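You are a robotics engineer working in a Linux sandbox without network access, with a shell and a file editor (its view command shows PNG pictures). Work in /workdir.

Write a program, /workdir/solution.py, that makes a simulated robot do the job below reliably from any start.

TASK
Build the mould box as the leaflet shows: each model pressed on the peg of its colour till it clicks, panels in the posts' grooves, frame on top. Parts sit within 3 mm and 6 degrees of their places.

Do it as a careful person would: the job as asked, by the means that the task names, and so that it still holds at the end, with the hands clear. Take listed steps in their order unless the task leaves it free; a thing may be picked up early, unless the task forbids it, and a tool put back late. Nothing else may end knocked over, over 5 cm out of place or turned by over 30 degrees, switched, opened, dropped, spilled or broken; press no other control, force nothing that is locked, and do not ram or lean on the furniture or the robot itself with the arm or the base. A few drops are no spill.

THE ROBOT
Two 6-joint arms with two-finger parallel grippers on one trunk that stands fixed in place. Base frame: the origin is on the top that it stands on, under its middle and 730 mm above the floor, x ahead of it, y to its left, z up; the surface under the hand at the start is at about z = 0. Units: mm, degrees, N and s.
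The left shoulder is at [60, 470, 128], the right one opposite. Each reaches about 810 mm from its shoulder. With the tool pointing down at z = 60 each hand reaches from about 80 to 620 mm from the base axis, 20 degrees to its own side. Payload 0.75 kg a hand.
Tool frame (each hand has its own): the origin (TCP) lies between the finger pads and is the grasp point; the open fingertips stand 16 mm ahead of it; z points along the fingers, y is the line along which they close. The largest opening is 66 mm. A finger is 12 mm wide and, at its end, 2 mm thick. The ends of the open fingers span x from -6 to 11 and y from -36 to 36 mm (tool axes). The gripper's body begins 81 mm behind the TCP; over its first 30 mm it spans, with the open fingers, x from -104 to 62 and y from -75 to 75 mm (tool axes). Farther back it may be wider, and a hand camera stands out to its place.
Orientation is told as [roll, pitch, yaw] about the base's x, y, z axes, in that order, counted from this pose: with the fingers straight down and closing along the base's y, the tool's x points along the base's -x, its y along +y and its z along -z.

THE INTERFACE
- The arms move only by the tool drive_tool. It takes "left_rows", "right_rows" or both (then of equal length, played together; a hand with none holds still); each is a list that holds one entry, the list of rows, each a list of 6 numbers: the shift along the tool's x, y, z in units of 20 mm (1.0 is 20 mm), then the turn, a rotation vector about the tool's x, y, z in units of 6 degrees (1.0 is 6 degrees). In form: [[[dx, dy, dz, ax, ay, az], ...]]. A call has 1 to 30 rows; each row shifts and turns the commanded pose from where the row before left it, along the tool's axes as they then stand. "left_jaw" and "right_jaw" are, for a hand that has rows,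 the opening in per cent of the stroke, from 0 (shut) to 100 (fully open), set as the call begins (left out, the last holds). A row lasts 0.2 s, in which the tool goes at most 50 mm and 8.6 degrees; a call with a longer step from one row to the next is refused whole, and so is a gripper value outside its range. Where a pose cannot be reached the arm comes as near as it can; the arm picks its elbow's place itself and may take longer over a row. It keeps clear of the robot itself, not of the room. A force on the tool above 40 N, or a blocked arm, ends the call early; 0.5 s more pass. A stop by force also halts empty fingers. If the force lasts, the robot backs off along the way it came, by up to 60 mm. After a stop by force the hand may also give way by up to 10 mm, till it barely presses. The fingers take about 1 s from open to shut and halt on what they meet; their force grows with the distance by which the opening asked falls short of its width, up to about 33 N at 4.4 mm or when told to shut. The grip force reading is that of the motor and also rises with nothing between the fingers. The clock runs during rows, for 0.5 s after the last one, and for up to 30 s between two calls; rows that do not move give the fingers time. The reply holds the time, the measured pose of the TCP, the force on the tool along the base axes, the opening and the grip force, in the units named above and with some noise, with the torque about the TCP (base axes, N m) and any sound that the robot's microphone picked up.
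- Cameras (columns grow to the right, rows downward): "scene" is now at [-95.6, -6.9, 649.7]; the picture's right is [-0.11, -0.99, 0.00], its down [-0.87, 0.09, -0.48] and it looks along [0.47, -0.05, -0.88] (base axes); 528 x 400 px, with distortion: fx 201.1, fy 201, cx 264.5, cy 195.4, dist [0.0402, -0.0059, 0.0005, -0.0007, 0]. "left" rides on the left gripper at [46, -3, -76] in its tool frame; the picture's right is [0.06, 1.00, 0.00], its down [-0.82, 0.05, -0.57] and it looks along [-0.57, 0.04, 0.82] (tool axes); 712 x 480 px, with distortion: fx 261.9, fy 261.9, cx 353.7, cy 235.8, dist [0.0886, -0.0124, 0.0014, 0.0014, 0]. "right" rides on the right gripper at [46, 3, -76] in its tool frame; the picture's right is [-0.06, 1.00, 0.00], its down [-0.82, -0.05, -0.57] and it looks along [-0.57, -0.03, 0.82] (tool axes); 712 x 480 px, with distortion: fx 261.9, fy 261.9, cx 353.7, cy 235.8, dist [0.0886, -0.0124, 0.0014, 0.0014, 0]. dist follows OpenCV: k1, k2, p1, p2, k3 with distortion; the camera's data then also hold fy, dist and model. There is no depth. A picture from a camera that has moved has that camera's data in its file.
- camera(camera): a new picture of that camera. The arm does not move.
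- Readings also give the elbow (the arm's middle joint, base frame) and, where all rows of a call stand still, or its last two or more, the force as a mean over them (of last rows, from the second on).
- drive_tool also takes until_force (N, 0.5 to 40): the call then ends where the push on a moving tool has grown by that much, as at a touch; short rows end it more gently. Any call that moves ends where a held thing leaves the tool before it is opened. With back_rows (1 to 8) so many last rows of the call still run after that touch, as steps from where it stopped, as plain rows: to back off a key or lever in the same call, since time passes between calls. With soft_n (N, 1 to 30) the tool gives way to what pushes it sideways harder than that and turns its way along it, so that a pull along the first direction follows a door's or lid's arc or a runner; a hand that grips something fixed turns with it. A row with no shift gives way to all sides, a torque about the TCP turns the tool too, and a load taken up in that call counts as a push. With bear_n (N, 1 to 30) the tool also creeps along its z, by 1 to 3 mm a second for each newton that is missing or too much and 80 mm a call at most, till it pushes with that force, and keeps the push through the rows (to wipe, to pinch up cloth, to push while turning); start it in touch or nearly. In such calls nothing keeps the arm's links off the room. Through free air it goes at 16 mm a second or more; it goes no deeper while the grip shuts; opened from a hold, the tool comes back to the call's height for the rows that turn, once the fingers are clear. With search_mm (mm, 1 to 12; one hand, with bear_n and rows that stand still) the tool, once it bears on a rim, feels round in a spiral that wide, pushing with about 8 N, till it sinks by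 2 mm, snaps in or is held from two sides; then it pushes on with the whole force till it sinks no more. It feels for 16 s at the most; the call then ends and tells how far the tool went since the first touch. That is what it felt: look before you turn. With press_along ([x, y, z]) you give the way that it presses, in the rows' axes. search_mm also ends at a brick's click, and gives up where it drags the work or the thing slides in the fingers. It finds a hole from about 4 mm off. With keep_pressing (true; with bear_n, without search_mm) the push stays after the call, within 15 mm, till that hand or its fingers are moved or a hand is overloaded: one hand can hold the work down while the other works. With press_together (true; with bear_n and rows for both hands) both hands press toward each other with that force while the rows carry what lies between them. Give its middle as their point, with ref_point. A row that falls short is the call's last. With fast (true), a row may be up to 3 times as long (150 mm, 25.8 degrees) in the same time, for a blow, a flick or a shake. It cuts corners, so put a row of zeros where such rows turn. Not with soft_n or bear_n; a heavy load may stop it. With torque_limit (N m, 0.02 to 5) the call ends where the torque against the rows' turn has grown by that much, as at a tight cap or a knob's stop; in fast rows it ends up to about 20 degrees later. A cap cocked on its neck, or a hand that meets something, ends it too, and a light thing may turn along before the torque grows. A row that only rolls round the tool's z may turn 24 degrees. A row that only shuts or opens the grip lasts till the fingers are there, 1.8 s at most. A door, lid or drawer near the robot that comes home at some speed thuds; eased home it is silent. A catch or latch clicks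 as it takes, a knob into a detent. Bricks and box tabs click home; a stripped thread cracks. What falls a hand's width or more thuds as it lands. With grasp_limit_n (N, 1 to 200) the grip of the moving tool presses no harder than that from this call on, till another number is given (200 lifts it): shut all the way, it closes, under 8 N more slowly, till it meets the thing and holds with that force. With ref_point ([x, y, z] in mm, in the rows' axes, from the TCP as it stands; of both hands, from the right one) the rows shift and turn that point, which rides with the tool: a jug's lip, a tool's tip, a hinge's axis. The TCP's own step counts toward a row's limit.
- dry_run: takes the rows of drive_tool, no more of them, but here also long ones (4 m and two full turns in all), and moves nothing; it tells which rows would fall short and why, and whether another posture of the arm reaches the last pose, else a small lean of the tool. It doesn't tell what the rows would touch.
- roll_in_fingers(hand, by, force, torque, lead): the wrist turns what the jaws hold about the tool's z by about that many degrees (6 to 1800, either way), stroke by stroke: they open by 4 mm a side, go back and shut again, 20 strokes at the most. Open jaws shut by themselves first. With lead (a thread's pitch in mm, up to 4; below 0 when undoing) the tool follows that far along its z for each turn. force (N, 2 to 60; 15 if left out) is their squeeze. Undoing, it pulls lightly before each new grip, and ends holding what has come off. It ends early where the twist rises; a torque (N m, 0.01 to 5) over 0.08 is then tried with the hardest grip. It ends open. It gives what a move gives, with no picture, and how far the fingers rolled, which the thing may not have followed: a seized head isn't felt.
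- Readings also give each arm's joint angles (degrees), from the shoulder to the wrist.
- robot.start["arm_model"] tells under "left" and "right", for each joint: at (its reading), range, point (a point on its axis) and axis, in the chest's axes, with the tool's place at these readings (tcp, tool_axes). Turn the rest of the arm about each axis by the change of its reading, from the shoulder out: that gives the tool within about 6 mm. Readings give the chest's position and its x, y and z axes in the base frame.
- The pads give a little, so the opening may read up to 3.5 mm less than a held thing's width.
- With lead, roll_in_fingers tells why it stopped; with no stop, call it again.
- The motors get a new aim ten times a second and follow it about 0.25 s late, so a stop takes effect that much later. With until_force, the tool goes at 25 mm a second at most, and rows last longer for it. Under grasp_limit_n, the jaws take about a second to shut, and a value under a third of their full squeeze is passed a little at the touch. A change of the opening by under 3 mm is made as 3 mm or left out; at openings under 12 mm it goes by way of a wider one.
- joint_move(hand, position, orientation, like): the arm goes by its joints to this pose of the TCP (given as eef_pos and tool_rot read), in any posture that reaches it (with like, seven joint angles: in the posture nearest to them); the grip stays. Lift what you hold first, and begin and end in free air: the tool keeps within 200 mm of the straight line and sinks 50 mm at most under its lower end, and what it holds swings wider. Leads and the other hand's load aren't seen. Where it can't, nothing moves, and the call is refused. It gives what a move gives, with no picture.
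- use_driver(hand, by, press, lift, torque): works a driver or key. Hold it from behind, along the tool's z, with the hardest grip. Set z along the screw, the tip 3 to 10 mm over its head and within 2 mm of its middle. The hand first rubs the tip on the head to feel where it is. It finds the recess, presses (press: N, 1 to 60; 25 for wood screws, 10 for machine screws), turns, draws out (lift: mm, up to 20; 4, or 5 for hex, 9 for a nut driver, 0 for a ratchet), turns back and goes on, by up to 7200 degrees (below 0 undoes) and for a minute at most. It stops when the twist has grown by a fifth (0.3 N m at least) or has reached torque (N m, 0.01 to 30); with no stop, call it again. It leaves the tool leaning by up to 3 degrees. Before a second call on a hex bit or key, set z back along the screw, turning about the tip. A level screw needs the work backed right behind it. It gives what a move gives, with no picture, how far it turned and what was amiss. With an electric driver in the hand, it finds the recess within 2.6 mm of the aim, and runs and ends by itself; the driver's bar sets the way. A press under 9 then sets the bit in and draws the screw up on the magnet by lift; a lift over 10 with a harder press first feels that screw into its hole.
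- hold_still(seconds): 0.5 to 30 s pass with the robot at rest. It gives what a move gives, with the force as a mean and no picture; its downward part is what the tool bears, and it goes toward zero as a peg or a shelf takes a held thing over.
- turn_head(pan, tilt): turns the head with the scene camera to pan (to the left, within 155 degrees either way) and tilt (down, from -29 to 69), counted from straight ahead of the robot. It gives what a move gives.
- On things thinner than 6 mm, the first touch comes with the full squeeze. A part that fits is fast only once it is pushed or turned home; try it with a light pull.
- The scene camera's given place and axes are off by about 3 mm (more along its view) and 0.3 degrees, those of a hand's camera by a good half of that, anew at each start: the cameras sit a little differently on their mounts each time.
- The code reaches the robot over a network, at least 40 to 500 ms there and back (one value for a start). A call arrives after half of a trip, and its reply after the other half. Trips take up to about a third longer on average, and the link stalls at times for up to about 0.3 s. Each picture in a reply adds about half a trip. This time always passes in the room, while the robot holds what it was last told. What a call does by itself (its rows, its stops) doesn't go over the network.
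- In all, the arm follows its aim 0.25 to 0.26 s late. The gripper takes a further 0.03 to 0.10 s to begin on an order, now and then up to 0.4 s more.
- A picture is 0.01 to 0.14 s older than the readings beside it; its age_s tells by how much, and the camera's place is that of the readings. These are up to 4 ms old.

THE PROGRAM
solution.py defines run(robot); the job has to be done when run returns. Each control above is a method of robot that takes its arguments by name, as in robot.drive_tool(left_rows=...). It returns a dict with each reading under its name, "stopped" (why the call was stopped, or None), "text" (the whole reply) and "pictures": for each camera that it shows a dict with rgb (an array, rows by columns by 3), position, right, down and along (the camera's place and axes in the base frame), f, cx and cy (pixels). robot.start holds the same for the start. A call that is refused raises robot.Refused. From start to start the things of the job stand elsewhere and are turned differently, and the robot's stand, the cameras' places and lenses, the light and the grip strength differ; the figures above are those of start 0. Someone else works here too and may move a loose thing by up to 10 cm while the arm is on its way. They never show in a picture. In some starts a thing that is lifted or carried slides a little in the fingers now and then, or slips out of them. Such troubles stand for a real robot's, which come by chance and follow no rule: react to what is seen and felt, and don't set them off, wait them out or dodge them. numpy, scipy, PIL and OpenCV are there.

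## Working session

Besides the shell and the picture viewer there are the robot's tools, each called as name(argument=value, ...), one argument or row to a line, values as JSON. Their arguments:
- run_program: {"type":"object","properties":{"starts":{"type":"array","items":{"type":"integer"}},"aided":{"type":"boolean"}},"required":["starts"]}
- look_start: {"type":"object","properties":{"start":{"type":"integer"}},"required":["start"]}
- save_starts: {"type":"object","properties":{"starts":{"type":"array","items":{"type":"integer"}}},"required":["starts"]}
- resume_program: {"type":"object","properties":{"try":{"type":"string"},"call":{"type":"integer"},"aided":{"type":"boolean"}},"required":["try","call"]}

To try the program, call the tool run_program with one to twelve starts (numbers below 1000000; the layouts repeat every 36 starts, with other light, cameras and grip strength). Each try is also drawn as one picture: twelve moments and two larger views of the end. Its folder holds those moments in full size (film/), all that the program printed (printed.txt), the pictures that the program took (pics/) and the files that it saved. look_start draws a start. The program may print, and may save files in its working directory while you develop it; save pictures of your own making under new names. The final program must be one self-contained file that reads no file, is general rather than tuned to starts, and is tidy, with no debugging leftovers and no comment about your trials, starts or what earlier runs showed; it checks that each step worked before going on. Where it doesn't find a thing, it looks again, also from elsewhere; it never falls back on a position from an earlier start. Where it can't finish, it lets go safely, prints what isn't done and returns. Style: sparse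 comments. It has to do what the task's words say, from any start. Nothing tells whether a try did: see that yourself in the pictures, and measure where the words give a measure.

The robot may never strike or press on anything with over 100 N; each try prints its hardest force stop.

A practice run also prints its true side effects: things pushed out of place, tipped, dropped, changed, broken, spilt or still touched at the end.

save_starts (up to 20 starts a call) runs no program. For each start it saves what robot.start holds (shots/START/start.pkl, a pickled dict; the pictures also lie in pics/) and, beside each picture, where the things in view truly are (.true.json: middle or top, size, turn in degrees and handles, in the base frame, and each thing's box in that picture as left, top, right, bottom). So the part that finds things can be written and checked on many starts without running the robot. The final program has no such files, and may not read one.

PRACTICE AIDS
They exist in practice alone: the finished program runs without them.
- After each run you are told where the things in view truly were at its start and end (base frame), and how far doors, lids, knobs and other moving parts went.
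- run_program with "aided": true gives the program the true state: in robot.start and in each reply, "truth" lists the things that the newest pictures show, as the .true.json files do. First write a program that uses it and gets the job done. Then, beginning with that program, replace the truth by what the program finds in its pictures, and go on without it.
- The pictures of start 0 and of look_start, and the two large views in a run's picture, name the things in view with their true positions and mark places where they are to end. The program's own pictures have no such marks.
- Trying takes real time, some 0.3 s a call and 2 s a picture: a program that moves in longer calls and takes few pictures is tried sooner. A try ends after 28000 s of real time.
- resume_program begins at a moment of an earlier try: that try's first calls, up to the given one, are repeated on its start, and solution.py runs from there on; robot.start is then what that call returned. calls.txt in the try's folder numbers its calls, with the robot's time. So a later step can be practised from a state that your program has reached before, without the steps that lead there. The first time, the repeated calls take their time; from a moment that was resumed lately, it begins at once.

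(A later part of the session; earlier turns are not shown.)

```bash
cd /workdir && cat src/d_view.py src/e_plan.py
```

```text
# ---------------------------------------------------------------- pictures

OPPONENT = np.array([[0.577, 0.577, 0.577], [0.707, -0.707, 0], [0.408, 0.408, -0.816]], np.float32)
# middle hue, its spread, least saturation
HUES = {"red": (2, 10, 0.4), "orange": (19, 7, 0.52), "yellow": (49, 9, 0.38), "blue": (203, 20, 0.28), "purple": (265, 25, 0.22)}


def camera_pose(picture):
    R = np.c_[picture["right"], picture["down"], picture["along"]]
    return pose(Rotation.from_matrix(R).as_matrix(), picture["position"])


def white_of(picture):
    pixels = cv2.blur(picture["rgb"].astype(np.float32), (5, 5)).reshape(-1, 3)[::7]
    pale = pixels[pixels.min(1) >= 0.75 * pixels.max(1)]
    low, high = np.percentile(pale.sum(1), [70, 92])
    return pale[(pale.sum(1) >= low) & (pale.sum(1) <= high)].mean(0)


def sample(image, pixels):
    return cv2.remap(image, pixels.astype(np.float32), None, cv2.INTER_LINEAR, borderMode=cv2.BORDER_REPLICATE)


class View:
    """One picture, its camera's pose T, and the things known to stand in the way: (owner, shape, pose)."""

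    def __init__(self, picture, T, white):
        self.T, self.blockers = T, []
        self.f = np.array([picture["f"], picture["fy"]])
        self.c = np.array([picture["cx"], picture["cy"]])
        self.dist = np.array(picture["dist"], float)
        self.load((picture["rgb"] * 160.0 / white).astype(np.float32))

    def load(self, rgb):
        self.rgb = cv2.GaussianBlur(rgb, (0, 0), 0.7)
        self.image = self.rgb @ OPPONENT.T
        self.size = np.array(rgb.shape[1::-1])
        self.grain = 1.0 + 1.6 * np.median(norm(np.diff(self.image, axis=1), axis=2))
        self.ridges = {}

    def coarse(self):
        small = copy.copy(self)
        small.f, small.c = self.f / 4, (self.c - 1.5) / 4
        small.load(cv2.resize(self.rgb, None, fx=0.25, fy=0.25, interpolation=cv2.INTER_AREA))
        return small

    def counted_from(self, frame):
        other, back = copy.copy(self), inv(frame)
        other.T, other.blockers = back @ self.T, [(owner, shape, back @ T) for owner, shape, T in self.blockers]
        return other

    def project(self, points):
        p = (points - self.T[:3, 3]) @ self.T[:3, :3]
        depth = np.maximum(p[..., 2], 1e-3)
        x, y = p[..., 0] / depth, p[..., 1] / depth
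        r = np.minimum(x * x + y * y, 4)
        k1, k2, p1, p2, k3 = self.dist
        return np.stack([x * k + 2 * p1 * x * y + p2 * (r + 2 * x * x),
                         y * k + p1 * (r + 2 * y * y) + 2 * p2 * x * y], -1) * self.f + self.c

    def scale(self, point):
        """Millimetres per pixel."""
        return max((point - self.T[:3, 3]) @ self.T[:3, 2], 20.0) / self.f[0]

    def sees(self, points, but=()):
        uv = self.project(points)
        seen = ((uv > 3) & (uv < self.size - 4)).all(1)
        for owner, shape, T in self.blockers:
            if seen.any() and owner not in but:
                back = inv(T)
                seen[seen] = ~shape.hides(apply(back, self.T[:3, 3]), apply(back, points[seen]), 0.6)
        return seen

    def likeness(self, colour):
        hue, saturation, value = cv2.split(cv2.cvtColor(self.rgb / 160, cv2.COLOR_RGB2HSV))
        if colour == "dark":
            return np.clip((0.62 - value) / 0.16, 0, 1) * np.clip((0.34 - saturation) / 0.1, 0, 1)
        middle, spread, least = HUES[colour]
        near = np.clip(1.7 - abs((hue - middle + 180) % 360 - 180) / spread, 0, 1)
        return near * np.clip((saturation - least) / 0.15 + 0.5, 0, 1) * (value > 0.12)

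    def tint(self, colour, points):
        return sample(self.likeness(colour), self.project(points)[None])[0]

    def cover(self, hulls, balls=()):
        """The part of the picture that these convex pieces and balls take up."""
        mask = np.zeros(self.rgb.shape[:2], np.uint8)
        for hull in hulls:
            uv = self.project(hull[(hull - self.T[:3, 3]) @ self.T[:3, 2] > 8])
            if len(uv) > 2:
                cv2.fillConvexPoly(mask, cv2.convexHull(np.clip(uv, -5000, 5000).round().astype(np.int32)), 1)
        for *centre, r in balls:
            uv = np.clip(self.project(np.array(centre)), -5000, 5000)
            cv2.circle(mask, (int(uv[0]), int(uv[1])), int(1.1 * r / self.scale(np.array(centre))), 1, -1)
        return cv2.dilate(mask, np.ones((3, 3), np.uint8), iterations=int(self.f[0] / 120)) > 0

    def spots(self, colour, radius, heights, area, covered):
        """Places (x, y) in the area where a patch of that colour and about that radius stands out, best first."""
        cell, rim = 3, 30
        x, y = np.meshgrid(np.arange(area[0] - rim, area[1] + rim, cell), np.arange(area[2] - rim, area[3] + rim, cell))
        like = np.pad((self.likeness(colour) * ~covered)[1:-1, 1:-1], 1)
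        top = np.mean([sample(like, self.project(np.stack([x, y, np.full(x.shape, z)], -1))) for z in heights], 0)
        score = cv2.GaussianBlur(top, (0, 0), 0.6 * radius / cell) - cv2.GaussianBlur(top, (0, 0), 1.7 * radius / cell)
        width = 2 * int(1.5 * radius / cell) + 1
        peaks = (score >= cv2.dilate(score, np.ones((width, width), np.uint8))) & (score > 0.015)
        peaks &= (x >= area[0]) & (x <= area[1]) & (y >= area[2]) & (y <= area[3])
        return sorted(zip(score[peaks], np.c_[x[peaks], y[peaks]]), key=lambda entry: -entry[0])

    def edges(self, shape, T, but=()):
        """The shape's visible edge points (own frame), with their pixels, normals and lengths in the picture."""
        found = shape.edges(apply(inv(T), self.T[:3, 3]))
        found = found[self.sees(apply(T, found[:, :3]), but)]
        uv = self.project(apply(T, found[:, :3]))
        along = self.project(apply(T, found[:, :3] + 0.1 * found[:, 3:])) - uv
        length = norm(along, axis=1) + 1e-9
        return found[:, :3], uv, along[:, ::-1] * [1, -1] / length[:, None], np.minimum(10 * length, 12)

    def nearest_edges(self, uv, normal, reach, grey):
        """Distance along each normal to the likeliest edge, and its strength over the grain."""
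        t = np.arange(-reach - 1, reach + 1.01, 0.5)
        across = uv[:, None] + normal[:, None] * t[:, None]
        side = (normal[:, ::-1] * [1, -1])[:, None]
        profile = sum(sample(self.image, across + k * side) for k in (-1, 0, 1)) * np.array([grey, 1, 1]) / 3
        slope, t = norm(profile[:, 2:] - profile[:, :-2], axis=2), t[1:-1]
        peak = (slope[:, 1:-1] >= slope[:, :-2]) & (slope[:, 1:-1] > slope[:, 2:])
        capped = np.minimum(slope[:, 1:-1], 4 * self.grain) + 0.15 * slope[:, 1:-1]
        i = np.argmax(capped * peak * np.exp(-0.5 * (t[1:-1] / (0.7 * reach)) ** 2), 1) + 1
        row = np.arange(len(i))
        a, b, c = slope[row, i - 1], slope[row, i], slope[row, i + 1]
        fine = np.clip(0.25 * (c - a) / np.maximum(2 * b - a - c, 1e-6), -0.25, 0.25)
        return t[i] + fine, b * peak[row, i - 1] / self.grain

    def ridge(self, grey):
        """Edge strength for eight directions, for trying many poses at once."""
        if grey not in self.ridges:
            image = self.image * np.array([grey, 1, 1], np.float32)
            gx, gy = (cv2.Sobel(image, -1, i, 1 - i) / 8 for i in (1, 0))
            xx, xy, yy = (gx * gx).sum(2), (gx * gy).sum(2), (gy * gy).sum(2)
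            maps = []
            for a in np.arange(8) * np.pi / 8:
                aligned = (xx - yy) * np.cos(2 * a) + 2 * xy * np.sin(2 * a)
                maps.append(cv2.GaussianBlur(aligned / (xx + yy + 2 * self.grain ** 2), (0, 0), 0.7))
            self.ridges[grey] = np.array(maps, np.float32)
        return self.ridges[grey]

    def support(self, shape, uv, normal):
        way = np.round(np.arctan2(normal[:, 1], normal[:, 0]) * 8 / np.pi).astype(int) % 8
        at = np.clip(np.round(uv).astype(int), 0, self.size - 1)
        return self.ridge(shape.grey)[way, at[..., 1], at[..., 0]]


class Fit:
    """A pose, the share of the expected edges that the pictures show there, and their length in pixels."""

    def __init__(self, T, share=0.0, length=0.0, spread=None):
        self.T, self.share, self.length, self.spread = T, share, length, spread
        self.evidence = (share - 0.3) * length


def best_of(fits):
    return max(fits, key=lambda found: found.evidence if found.length else -np.inf, default=Fit(np.eye(4)))


def fit(views, shape, T, slack, but=(), prior=None, reaches=(4, 2.5, 1.5, 1.5)):
    """Lays the shape's edges on the pictures'. slack: the spread of the pose about prior, per world axis."""
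    prior, weight = T if prior is None else prior, 1 / np.array(slack, float) ** 2
    for reach in reaches:
        terms = []
        for view in views:
            points, uv, normal, length = view.edges(shape, T, but)
            if len(points):
                miss, strength = view.nearest_edges(uv, normal, reach, shape.grey)
                world = apply(T, points)
                moves = [np.tile(e, (len(world), 1)) for e in np.eye(3)]
                moves += [np.cross(np.radians(e), world - T[:3, 3]) for e in np.eye(3)]
                J = [((view.project(world + 0.01 * m) - uv) * normal).sum(1) * 100 for m in moves]
                terms.append(np.c_[np.array(J).T, miss, strength, length])
        if sum(map(len, terms)) < 8:
            return Fit(T)
        terms = np.vstack(terms)
        J, (miss, strength, length) = terms[:, :6], terms[:, 6:].T
        trust = np.clip((strength - 0.7) / 2.5, 0, 1) * length / (4 + length.sum() / 400)
        d, back = np.zeros(6), change(T, prior)
        for width in reach * np.array([0.7, 0.45, 0.3, 0.25, 0.25]):
            w = trust / (1 + ((miss - J @ d) / width) ** 2)
            spread = inv(J.T @ (J * w[:, None]) + np.diag(weight))
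            d = spread @ (J.T @ (w * miss) + weight * back)
        T = nudge(T, d)
        met = np.clip(strength - 0.6, 0, 1) * np.exp(-((miss - J @ d) / 0.9) ** 2)
    return Fit(T, met @ length / length.sum(), length.sum(), spread)


def search(view, shape, poses, span, but=(), axes=(0, 1)):
    """Slides each of the poses along the two axes by up to span; returns the best place of each, best first."""
    step = 1.4 * view.scale(poses[0][:3, 3])
    steps = np.arange(-int(span / step), int(span / step) + 1) * step
    grid = np.array(list(itertools.product(steps, steps))) @ np.eye(3)[list(axes)]
    ranked = []
    for T in poses:
        points, uv, normal, length = view.edges(shape, T, but)
        if len(points) >= 12:
            skip = int(2 * len(points) / min(length.sum(), 400)) + 1
            pixels = view.project(apply(T, points[::skip]) + grid[:, None])
            score = view.support(shape, pixels, normal[::skip]) @ length[::skip] * skip
            ranked.append((score.max(), shift(*grid[score.argmax()]) @ T))
    return [T for _, T in sorted(ranked, key=lambda entry: -entry[0])]


def track(view, shape, poses, span, slack, but=(), axes=(0, 1)):
    """The best fit near any of the poses; a thing that is large in the picture is first sought in a coarse copy."""
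    large = shape.radius > 90 * view.scale(apply(poses[0], shape.middle))
    first, fits = view.coarse() if large else view, []
    for prior in search(first, shape, poses, span, but, axes)[:3]:
        T = fit([first], shape, prior, slack, but).T if large else prior
        fits.append(fit([view], shape, T, slack, but, prior))
    return best_of(fits)


# ---------------------------------------------------------------- planning

RELAY = 4.0  # the cost of setting a part down on the way
BACKED = shift(z=-32)  # where the hand stands for its last look before a grip


class Trouble(Exception):
    """A step didn't come out as it should."""


class Bulk:
    def __init__(self, pieces):
        T = np.array([piece[0] for piece in pieces])
        self.axes, self.centre = T[:, :3, :3], T[:, :3, 3]
        self.half, self.round = np.array([piece[1] for piece in pieces]), np.array([piece[2] for piece in pieces])
        self.extent = np.einsum("kij,kj->ki", abs(self.axes), self.half + self.round[:, None] * [1, 1, 0])

    def gap(self, centres, radii):
        """The least distance from each set of balls, as far as it is under 40 mm."""
        low, high = centres.min((0, 1)) - radii.max() - 40, centres.max((0, 1)) + radii.max() + 40
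        k = ((self.centre + self.extent > low) & (self.centre - self.extent < high)).all(1)
        if not k.any():
            return np.full(len(centres), 40.0)
        out = abs((centres.reshape(-1, 3) - self.centre[k, None]) @ self.axes[k]) - self.half[k, None]
        side = np.hypot(np.maximum(out[..., 0], 0), np.maximum(out[..., 1], 0)) - self.round[k, None]
        side += np.minimum(out[..., :2].max(-1), 0)
        d = np.hypot(np.maximum(side, 0), np.maximum(out[..., 2], 0)) + np.minimum(np.maximum(side, out[..., 2]), 0)
        return np.minimum((d.min(0).reshape(centres.shape[:2]) - radii).min(1), 40)


def line(sign, A, B):
    """Joint angles along the straight way from A to B."""
    d = change(A, B)
    n = int(max(norm(d[:3]) / 8, norm(d[3:]) / 3)) + 1
    return inverse(sign, np.array([nudge(A, d * t) for t in np.linspace(0, 1, n + 1)]))


def lifted(T, heights):
    raised = np.repeat(T[None], len(heights), 0)
    raised[:, 2, 3] += heights
    return raised


class Space:
    """The room that one arm has among the given bulk."""

    def __init__(self, sign, bulk):
        self.sign = sign
        self.round_hand, self.round_arm = Bulk(bulk + PLINTHS), Bulk(bulk)
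        self.fingers = {}

    def room(self, q, opening, load=None):
        """Per posture, the gap to the nearest thing and the gap to the table."""
        if opening not in self.fingers:
            self.fingers[opening] = np.vstack([finger_balls(opening), BODY])
        balls = self.fingers[opening] if load is None else np.vstack([self.fingers[opening], load])
        T = forward(self.sign, q)
        hand, (arm, radii) = apply(T, balls[:, :3]), arm_balls(self.sign, q)
        own = norm(apply(T, BODY[::2, :3])[:, :, None] - arm[:, None, :5], axis=-1) - radii[:5] - BODY[::2, 3:]
        gap = np.min([self.round_hand.gap(hand, balls[:, 3]), self.round_arm.gap(arm[:, 1:], radii[1:]), own.min((1, 2))], 0)
        return gap, (hand[..., 2] - balls[:, 3]).min(1)

    def rate(self, T, opening, lift, need=1.0):
        """Per tool pose, the cost of working there and leaving it; infinite where that can't be done."""
        ways = [shift(z=height) @ T for height in np.linspace(0, lift, 4)] + [T @ BACKED]
        q = inverse(self.sign, np.stack(ways, 1))
        spare, cost = within_limits(q).min(1), np.full(len(T), np.inf)
        good = (spare > 0) & (T[:, 2, 2] < -0.45) & (abs(T[:, 2, 1]) < 0.3)
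        if good.any():
            gap, height = (value.reshape(-1, 5).min(1) for value in self.room(q[good].reshape(-1, 6), opening))
            lean, roll = np.degrees(np.arccos(np.minimum(-T[good, 2, 2], 1))), np.degrees(np.arcsin(T[good, 2, 1]))
            sums = (lean / 50) ** 2 + (roll / 12) ** 2 + 3 * np.maximum(0, 1 - (gap - need) / 12) ** 2
            cost[good] = np.where((gap > need) & (height > 0.3), sums + np.maximum(0, 1 - spare[good] / 12) ** 2, np.inf)
        return cost

    def above(self, T, opening, load):
        """The pose straight over T from which to travel."""
        heights = np.linspace(0, np.clip(185 - T[2, 3], 0, 150), 12)
        column = lifted(T, heights)
        q = inverse(self.sign, column)
        gap = self.room(q, opening)[0]
        good = (within_limits(q) > -2) & (gap >= min(gap[0], 10) - 3)
        good[0] = True
        return column[len(good) - 1 if good.all() else good.argmin() - 1]

    def route(self, a, b, opening, load):
        """Postures to pass, from a to b, that keep the arm and its load clear."""
        at_ends = np.minimum(*self.room(np.array([a, b]), opening, load)) - 2
        ends = forward(self.sign, np.array([a, b]))[:, :3, 3]

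        def free(p, q, margin):
            path = np.linspace(p, q, int((abs(q - p) * [1, 1, 1, 0.4, 0.4, 0.3]).max() / 2) + 3)
            away = norm(forward(self.sign, path)[:, None, :3, 3] - ends, axis=-1)
            return (np.minimum(*self.room(path, opening, load)) >= np.minimum(margin, (at_ends + away / 5).min(1))).all()

        random = np.random.default_rng(0)
        for margin in (24, 14):
            if free(a, b, margin):
                return [a, b]
            for spread in np.linspace(0.25, 1.5, 120):
                shares = [0.5] if random.random() < 0.5 else [0.1, 0.9]
                step = spread * ([0, -14, 0, 0, 0, 0] + random.normal(size=(len(shares), 6)) * [6, 12, 16, 15, 15, 40])
                stops = [a, *np.clip(a + np.outer(shares, b - a) + step, *LIMITS.T), b]
                if all(free(p, q, margin) for p, q in zip(stops, stops[1:])):
                    return stops
        raise Trouble("no free way for the arm")

    def viewpoints(self, target, distance, leans=(0, 20, 35), need=15):
        """Tool poses that show the target above the fingers, with their costs and postures."""
        poses = np.array([shift(*target) @ rz(way) @ ry(lean) @ rz(yaw - way) @ DOWN @ shift(-8, 0, -distance)
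                          for lean in leans for way in range(0, 360 if lean else 1, 45) for yaw in range(0, 360, 30)])
        q = inverse(self.sign, poses)
        keep = within_limits(q) > 4
        if keep.any():
            keep[keep] = np.minimum(*self.room(q[keep], 66)) > need
        return poses[keep], q[keep]


class Carry:
    """One move of a part by one arm: the grip (in the part's own frame) and where the part goes."""

    def __init__(self, cost, sign, grip, hold, goal, seat=None):
        self.cost, self.sign, self.grip, self.hold, self.goal, self.seat = cost, sign, grip, hold, goal, seat


class Planner:
    """Finds how to bring a part to one of its seats, by way of a free place on the table if need be.

    Its tables tell, per arm and grip, the cost of having the part somewhere and the tool's pose there."""

    def __init__(self, kind, spaces):
        self.kind, self.spaces = kind, spaces
        self.holds = kind.same[None] @ np.array([grip.T for grip in kind.grips])[:, None]
        self.own_cost = np.array([grip.cost for grip in kind.grips]) / 2

    def table(self, T, lift, wanted=True):
        tools = T @ self.holds
        costs = np.full((2, *tools.shape[:2]), np.inf)
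        for space, cost, rows in zip(self.spaces, costs, np.broadcast_to(wanted, costs.shape[:2])):
            for opening in {grip.opening for grip in self.kind.grips}:
                some = rows & [grip.opening == opening for grip in self.kind.grips]
                cost[some] = space.rate(tools[some].reshape(-1, 4, 4), opening, lift).reshape(-1, tools.shape[1])
        return costs.min(2) + self.own_cost, tools[np.arange(len(tools)), costs.argmin(2)]

    def holding(self, sign, T, tool):
        """The table for a part at T that this arm's tool already holds."""
        tools, costs = T @ self.holds, np.full((2, len(self.holds)), np.inf)
        apart = norm((tools - tool)[..., :3, :] * [40, 40, 40, 0.3], axis=(2, 3))
        costs[[space.sign for space in self.spaces].index(sign), apart.min(1).argmin()] = 0
        return costs, np.array([tools[np.arange(len(tools)), apart.argmin(1)]] * 2)

    def plan(self, T, source, seats, spots):
        """source: the table for taking hold; seats: the free ones by number; spots: places on the table with penalties."""
        def carry(table, extra, seat=None):
            costs = source[0] + table[0] + extra
            at = np.unravel_index(costs.argmin(), costs.shape)
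            hold = inv(T) @ source[1][at]
            return Carry(costs[at], self.spaces[at[0]].sign, self.kind.grips[at[1]], hold, table[1][at] @ inv(hold), seat)

        ends = {number: self.table(seat, self.kind.entry + 22) for number, seat in seats.items()}
        best = min((carry(table, 0, number) for number, table in ends.items()), key=lambda found: found.cost)
        start, end = source[0], np.min([costs for costs, _ in ends.values()], 0)
        wanted, idle = (start < start.min() + 2.5) | (end < end.min() + 2.5), 0
        for penalty, spot in spots:
            if not RELAY + penalty + start.min() + end.min() < best.cost - 0.3 or idle > 40 and best.cost < 2.5 * RELAY:
                break
            there = self.table(spot, 40, wanted)
            found = carry(there, RELAY + penalty + min((there[0] + end).min(), end.min() + 2 * RELAY))
            best, idle = (found, 0) if found.cost < best.cost - 0.1 else (best, idle + 1)
        return best
```

```bash
cd /workdir && cat src/f_arm.py src/g_job.py
```

```text
# ---------------------------------------------------------------- the arms

PLAY = np.array([0.14, 0.9, 0.36, 0.12, 0.2, 0.16])  # degrees that a joint trails its command
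STIFFNESS = np.array([43, 290, 230, 78, 37, 10])  # N m per radian
ROW = np.array([20, 20, 20, 6, 6, 6])


class Dropped(Trouble):
    """The part is no longer between the fingers."""


def eased(count):
    t = np.linspace(0, 1, count + 1)[1:]
    return 0.35 * t + 0.65 * t * t * (3 - 2 * t)


class Arm:
    """One arm. Its joints read with offsets and trail their commands; q and T are its true posture and tool pose."""

    def __init__(self, robot, side):
        self.robot, self.side, self.sign = robot, side, 1 if side == "right" else -1
        self.offsets, self.way, self.bias = np.zeros(6), np.zeros(6), np.array([0, -1.0, 0, 0, 0, 0])
        self.held, self.opening, self.parked, self.calibrated = None, 66, False, False
        self.take(robot.start)
        self.mount = self.nominal_mount = inv(self.T) @ camera_pose(robot.start["pictures"][side])
        self.command = self.reading
        self.take(robot.joint_move(hand=side, position=robot.start[side + "_eef_pos"], orientation=robot.start[side + "_tool_rot"]))

    @property
    def q(self):
        return self.reading + self.offsets

    @property
    def T(self):
        return forward(self.sign, self.q)

    def take(self, reply):
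        R = Rotation.from_euler("xyz", reply[self.side + "_tool_rot"], degrees=True).as_matrix()
        self.reading = inverse(self.sign, pose(R, reply[self.side + "_eef_pos"]) @ DOWN)
        self.force, self.width = np.array(reply[self.side + "_force"]), reply[self.side + "_grip_width"]
        self.clicked = "click" in reply["text"].lower() if "text" in reply else False

    def drive(self, commands, opening=None):
        rows, at = [], forward(self.sign, self.command)
        for command in commands:
            step = untwist(inv(at) @ forward(self.sign, command))
            count = int(max(norm(step[:3]) / 48, norm(step[3:]) / 8.4)) + 1
            for between in np.linspace(self.command, command, count + 1)[1:]:
                rows.append((untwist(inv(at) @ forward(self.sign, between)) / ROW).tolist())
                at = forward(self.sign, between)
            self.command = command
        self.opening = self.opening if opening is None else opening
        jaw = {} if opening is None else {self.side + "_jaw": float(opening / 0.66)}
        for first in range(0, len(rows), 30):
            reply = self.robot.drive_tool(**{self.side + "_rows": [rows[first:first + 30]]}, **jaw)
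            self.take(reply)
            jaw = {}
            trace(self, reply, len(rows))  # DBG
            if reply["stopped"]:
                self.command, self.way = self.reading, np.zeros(6)
            if self.held and self.width < 0.4 * self.held.gripped:
                raise Dropped(f"the {self.held.kind.name} slipped out of the fingers")
            if reply["stopped"]:
                raise Trouble(f"the {self.side} arm was stopped: {reply['stopped']}")

    def send(self, postures, opening=None, free=True, bend=0.0):
        """Leads each joint by its play. In free air the arm's sag is learnt from where it ends."""
        commands, q = [], self.q
        for posture in postures:
            self.way = np.where(abs(posture - q) > 1e-3, np.sign(posture - q), self.way)
            commands.append(posture - self.offsets + self.bias + self.way * PLAY + bend)
            q = posture
        self.drive(commands, opening)
        if free:
            self.bias = self.command - self.reading - self.way * PLAY

    def jaws(self, opening):
        self.drive([self.command], opening)

    def follow(self, legs, opening=None):
        """Goes along each leg (postures), slowing at the corners."""
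        postures = []
        for leg in legs:
            leg = np.vstack([np.linspace(a, b, 12, endpoint=False) for a, b in zip(leg, leg[1:])] + [leg[-1]])
            T = forward(self.sign, leg)
            turns = Rotation.from_matrix(T[1:, :3, :3] @ T[:-1, :3, :3].transpose(0, 2, 1)).magnitude()
            effort = np.maximum(norm(np.diff(T[:, :3, 3], axis=0), axis=1) / 30, np.degrees(turns) / 6.2)
            effort = np.r_[0, np.cumsum(np.maximum(effort, abs(np.diff(leg, axis=0)).max(1) / 7))]
            if effort[-1] > 0.05:
                rows = np.array([np.interp(eased(int(effort[-1]) + 2) * effort[-1], effort, joint) for joint in leg.T]).T
                if postures and len(postures) + len(rows) > 30:
                    self.send(postures, opening)
                    postures, opening = [], None
                postures += list(rows)
        self.send(postures or [self.q], opening)

    def glide(self, goal, point, lever, pace=7, **how):
        """Takes a point of the tool straight to where the goal has it, sparing joints that would have to reverse.

        lever: the millimetres that one degree of the tool's turn is worth."""
        at, q = shift(*point), self.q
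        start, weight = self.T @ at, np.repeat([1, lever], 3)
        whole = change(start, goal @ at)

        def solve(J, miss, used):
            A = J * weight[:, None] * used
            return np.linalg.solve(A.T @ A + 1e-3 * np.eye(6), A.T @ (weight * miss))

        def cost(used):
            J = jacobian(self.sign, q, start[:3, 3])
            step = solve(J, whole, used)
            risk = 0.3 * PLAY * norm(J * weight[:, None], axis=0) * (step * self.way < 0)
            return norm(weight * (whole - J @ step)) ** 2 + risk @ risk + 0.02 * step @ step

        choices = np.array(list(itertools.product((1, 0), repeat=6)))
        used = min(choices if norm(weight * whole) < 25 else choices[:1], key=cost)
        postures = []
        for t in eased(int(max(norm(whole[:3]) / pace, norm(whole[3:]) / 3)) + 1):
            for _ in range(2):
                T = forward(self.sign, q) @ at
                q = q + solve(jacobian(self.sign, q, T[:3, 3]), change(T, nudge(start, whole * t)), used)
            postures.append(q)
        if within_limits(q) < -6:
            raise Trouble(f"out of the {self.side} arm's reach")
        self.send(postures, **how)

    def miss(self, goal, point, lever):
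        d = change(self.T @ shift(*point), goal @ shift(*point))
        return norm(d * [1, 1, 0.5, 0.5 * lever, 0.5 * lever, 0.5 * lever])

    def settle(self, goal, point, lever, tolerance):
        for _ in range(5):
            if self.miss(goal, point, lever) < tolerance:
                break
            self.glide(goal, point, lever)

    def bear(self, goal, point, force):
        """Aims at the goal and bends the joints' springs by as much as a downward force at the point takes."""
        J = jacobian(self.sign, self.q, apply(self.T, point))
        bend = np.degrees(-force * np.degrees(J[2]) / 1000 / STIFFNESS)
        self.send([inverse(self.sign, goal)] * 2, free=False, bend=bend)


def calibration(arm, sightings, marks):
    """Joint offsets, the camera's seat and the marks' places that best explain what the hand's camera saw."""

    def unpack(x):
        places = {mark: nudge(T, np.r_[d[:3], 0, 0, d[3]]) for (mark, T), d in zip(marks.items(), x[12:].reshape(-1, 4))}
        return x[:6], arm.nominal_mount @ twist(x[6:12]), places

    def misses(x):
        offsets, mount, places = unpack(x)
        return np.concatenate([weight @ change(forward(arm.sign, reading + offsets) @ mount @ seen, places[mark])
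                               for mark, reading, seen, weight in sightings] + [x / spread])

    spread = np.r_[2, 2, 2, 3, 3, 4, 2.5, 2.5, 2.5, 0.3, 0.3, 0.3, np.tile([4, 4, 0.4, 1.5], len(marks))]
    solved = least_squares(misses, np.zeros(len(spread)), x_scale=spread, loss="soft_l1", f_scale=2, max_nfev=40)
    return *unpack(solved.x), norm(solved.fun[:6 * len(sightings)].reshape(-1, 6), axis=1)


# ---------------------------------------------------------------- knowing where things are

AREA = (-50, 570, -500, 455)
SURE, FAIR = 0.55, 0.42  # shares of a shape's edges that a picture has to show
RESTING = (15, 15, 1.2, 0.6, 0.6, 15)
UNCALIBRATED = (20, 20, 15, 4, 4, 6)
HELD = (2, 1.2, 2, 1.5, 3, 1.5)
OWN_BULK = [corners_of(piece) for piece in PLINTHS + MAST]


class Lost(Trouble):
    """A thing isn't where it was last seen."""


class Thing:
    """A thing on the table, or on its holder: the base, the slotted block or an arm."""

    def __init__(self, kind, T, holder=None):
        self.kind, self.seat, self.studied, self.gripped = kind, None, False, 0.0
        self.put(T, holder)

    def put(self, T, holder=None):
        self.holder, self.local = holder, T if holder is None else inv(holder.T) @ T

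    @property
    def T(self):
        return self.local if self.holder is None else self.holder.T @ self.local

    @property
    def middle(self):
        return apply(self.T, self.kind.shape.middle)


def aligned(kind, T, like):
    """Of the poses that look the same as T, the one nearest to like."""
    poses = T @ (kind.same if len(kind.shape.lines) else rz(np.arange(360)))
    return poses[np.einsum("kij,ij,i->k", poses[:, :3, :3], like[:3, :3], [1, 1, 20]).argmax()]


def about(point, turned):
    return shift(*point) @ turned @ shift(*-point)


class Table:
    """The things on the table, as far as the cameras have shown them."""

    def __init__(self, robot):
        self.robot, self.things, self.phantoms = robot, [], []
        self.whites = {name: white_of(picture) for name, picture in robot.start["pictures"].items()}
        self.arms = [Arm(robot, "right"), Arm(robot, "left")]

    def of_kind(self, kind):
        return [thing for thing in self.things if thing.kind is kind]

    @property
    def base(self):
        return self.of_kind(BASE)[0]

    def assembly(self, thing):
        """The shape of the thing with all that sits on it, and those things."""
        riders = [other for other in self.things if other.holder is thing]
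        if not riders:
            return thing.kind.shape, [thing]
        return Group([(thing.kind.shape, np.eye(4))] + [(other.kind.shape, other.local) for other in riders]), [thing] + riders

    def picture(self, camera):
        return self.robot.camera(camera=camera)["pictures"][camera]

    def furnish(self, view, arms):
        view.blockers = [(arm, finger_shape(arm.width), arm.T) for arm in arms]
        view.blockers += [(thing, thing.kind.shape, thing.T) for thing in self.things]
        return view

    def overview(self):
        picture = self.picture("scene")
        return self.furnish(View(picture, camera_pose(picture), self.whites["scene"]), self.arms)

    def look(self, arm):
        picture = self.picture(arm.side)
        arm.reading = inverse(arm.sign, camera_pose(picture) @ inv(arm.nominal_mount))
        return self.furnish(View(picture, arm.T @ arm.mount, self.whites[arm.side]), [arm])

    def covered(self, view, but):
        """What of the picture is taken up by the robot and by other known things."""
        hulls = [apply(T, hull) for owner, shape, T in view.blockers if owner not in but for hull in shape.hulls]
        balls = []
        for arm in self.arms:
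            balls += [*np.c_[arm_balls(arm.sign, arm.q)], *np.c_[apply(arm.T, BODY[:, :3]), BODY[:, 3]]]
        ahead = [ball for ball in balls if (ball[:3] - view.T[:3, 3]) @ view.T[:3, 2] > 2.5 * ball[3] + 40]
        return view.cover(hulls + OWN_BULK, ahead)

    def candidates(self, view, kind, but, area=AREA):
        return view.spots(*kind.patch, area, self.covered(view, but))

    def locate(self, view, thing, place, rests, slack=RESTING):
        """The best fit of the thing lying about that place, turned any way."""
        shape, but = self.assembly(thing)
        size = norm(thing.kind.shape.high[:2]) if thing.kind in (BASE, RACK, FRAME, LONG, SHORT) else 18
        step = np.clip(170 * view.scale(np.r_[place, 20]) / size, 4, 12)
        poses = [shift(*place) @ rz(a) @ rest for rest in rests for a in np.arange(0, 360, step)]
        found = track(view, shape, poses, 6 + 0.3 * thing.kind.patch[1], slack, but)
        twins = [about(apply(found.T, shape.middle), rz(a)) @ found.T for a in (90, 180, 270)]
        found = best_of([found] + [track(view, shape, [T], 3, slack, but) for T in twins if found.length])
        if thing.kind is BASE:
            red, yellow = (view.tint(c, apply(found.T, [(x, y, 2) for x in (-38, 38) for y in (-6, 6)])) for c in ("red", "yellow"))
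            if (red - yellow) @ [1, 1, -1, -1] < 0:
                found.T = found.T @ rz(180)
        return found

    def seek(self, view, thing, span=9, slack=RESTING):
        """The thing in a hand's picture: where it was, or else anywhere near."""
        (shape, but), kind, found = self.assembly(thing), thing.kind, Fit(thing.T)
        if thing.studied:
            poses = [about(thing.middle, rz(a)) @ thing.T for a in (0, -3, 3, -6, 6)]
            found = track(view, shape, poses, span, slack, but)
        x, y, _ = thing.middle
        for rests in (kind.rests[:1], kind.rests[1:]):
            if found.share < SURE and rests and thing.holder is None:
                area = max(x - 140, AREA[0]), min(x + 140, AREA[1]), max(y - 140, AREA[2]), min(y + 140, AREA[3])
                places = [place for score, place in self.candidates(view, kind, but, area)[:3] if score > 0.06]
                if kind is POST:
                    others = [other.middle[:2] for other in self.of_kind(POST) if other is not thing]
                    places = [place for place in places if all(norm(place - other) > 20 for other in others)]
                    places = sorted(places, key=lambda place: norm(place - (x, y)))[:2]
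                found = best_of([found] + [self.locate(view, thing, place, rests, slack) for place in places])
        show(view, kind.name, shape, found, but)  # DBG
        if found.share < FAIR:
            raise Lost(f"the {kind.name} isn't where it was")
        found.T = aligned(kind, found.T, thing.T)
        return found

    def sight(self, view, thing):
        """Brings the thing's pose up to date; tells how far off that was."""
        holder, before = thing.holder, thing.T
        if holder:
            self.sight(view, holder)
            before = thing.T
            found = fit([view], thing.kind.shape, before, (1.5, 1.5, 0.7, 1, 1, 1), [thing])
            show(view, thing.kind.name, thing.kind.shape, found, [thing])  # DBG
            thing.put(found.T if found.share > FAIR else before, holder)
        else:
            thing.put(self.seek(view, thing).T)
        thing.studied = True
        return change(before, thing.T)

    def survey_large(self, view, kind):
        known = self.of_kind(kind)
        if known and known[0].holder:
            return
        thing = known[0] if known else Thing(kind, shift(x=-900))
        if not known:
            self.things += [thing] + [Thing(panel, thing.T @ T, thing) for panel, T in SLOTS if kind is RACK]
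        shape, but = self.assembly(thing)
        if kind is LEAFLET:
            found = track(view, shape, [shift(480, -40) @ rz(a) for a in range(-9, 10, 3)], 180, RESTING, self.things)
        else:
            places = [place for _, place in self.candidates(view, kind, but)[:3]]
            found = best_of(self.locate(view, thing, place, kind.rests) for place in places)
        show(view, kind.name, shape, found, but)  # DBG
        if found.share < 0.3:
            if not known:
                self.things = [other for other in self.things if other not in but]
        elif not known or norm(change(thing.T, aligned(kind, found.T, thing.T))) > 9:
            thing.put(levelled(found.T, kind.rests[0][2, 3]))
            thing.studied = True

    def survey_small(self, view, kind):
        loose = [thing for thing in self.of_kind(kind) if thing.holder is None]
        wanted = len(kind.seats) - len(self.of_kind(kind)) + len(loose)
        places = [place for score, place in self.candidates(view, kind, loose)
                  if score > 0.03 and all(norm(place - other) > 15 for other in self.phantoms)][:wanted]
        note("spots", kind.name, [(round(float(s), 2), p) for s, p in self.candidates(view, kind, loose)[:wanted + 2]])  # DBG
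        for thing in loose:
            near = [place for place in places if norm(place - thing.middle[:2]) < 16]
            if near:
                places = [place for place in places if place is not near[0]]
            else:
                self.things.remove(thing)
        self.things += [Thing(kind, shift(*place) @ kind.rests[0]) for place in places]

    def survey(self):
        view = self.overview()
        for kind in (LEAFLET, BASE, RACK, FRAME):
            self.survey_large(self.furnish(view, self.arms), kind)
        for kind in MODELS + [POST, LONG, SHORT]:
            self.survey_small(self.furnish(view, self.arms), kind)
        check(self)  # DBG

    def bulk(self, but=None):
        pieces = [piece for thing in self.things if thing is not but for piece in moved(thing.T, thing.kind.bulk)]
        if not self.of_kind(LEAFLET):
            pieces += [box(-100, 600, -500, 500, 0, 80)] + moved(shift(435) @ ry(26.5), [box(0, 200, -300, 400, 0, 310)])
        return MAST + SURROUNDINGS + pieces

    def space(self, arm, but=None):
        parked = box(190, 410, 385 * arm.sign, 555 * arm.sign, 200, 480)
        return Space(arm.sign, self.bulk(but or arm.held) + [parked])

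    def free_spots(self, thing):
        """Places to set the thing down on the way, with a penalty for each."""
        kind, random = thing.kind, np.random.default_rng(len(self.phantoms))
        cells = np.array([(x, y, 20.0) for x in range(90, 480, 40) for y in range(-320, 330, 40)])
        gaps = Bulk(self.bulk(thing) + PLINTHS).gap(cells[:, None], norm(kind.shape.high[None, :2], axis=1))
        rests = [rz(a) @ kind.rests[0] for a in range(0, 360 // min(len(kind.same), 2) if kind not in MODELS else 360, 45)]
        aim = (thing.middle[:2] + self.base.middle[:2]) / 2
        spots = [(norm(cell[:2] - aim) / 300 + (40 - gap) / 30 + 0.3 * random.random(), shift(*cell[:2]) @ rest)
                 for cell, gap in zip(cells, gaps) if gap > 22 for rest in rests + [np.eye(4)] * (kind in MODELS)]
        return sorted(spots, key=lambda spot: spot[0])[:150]
```

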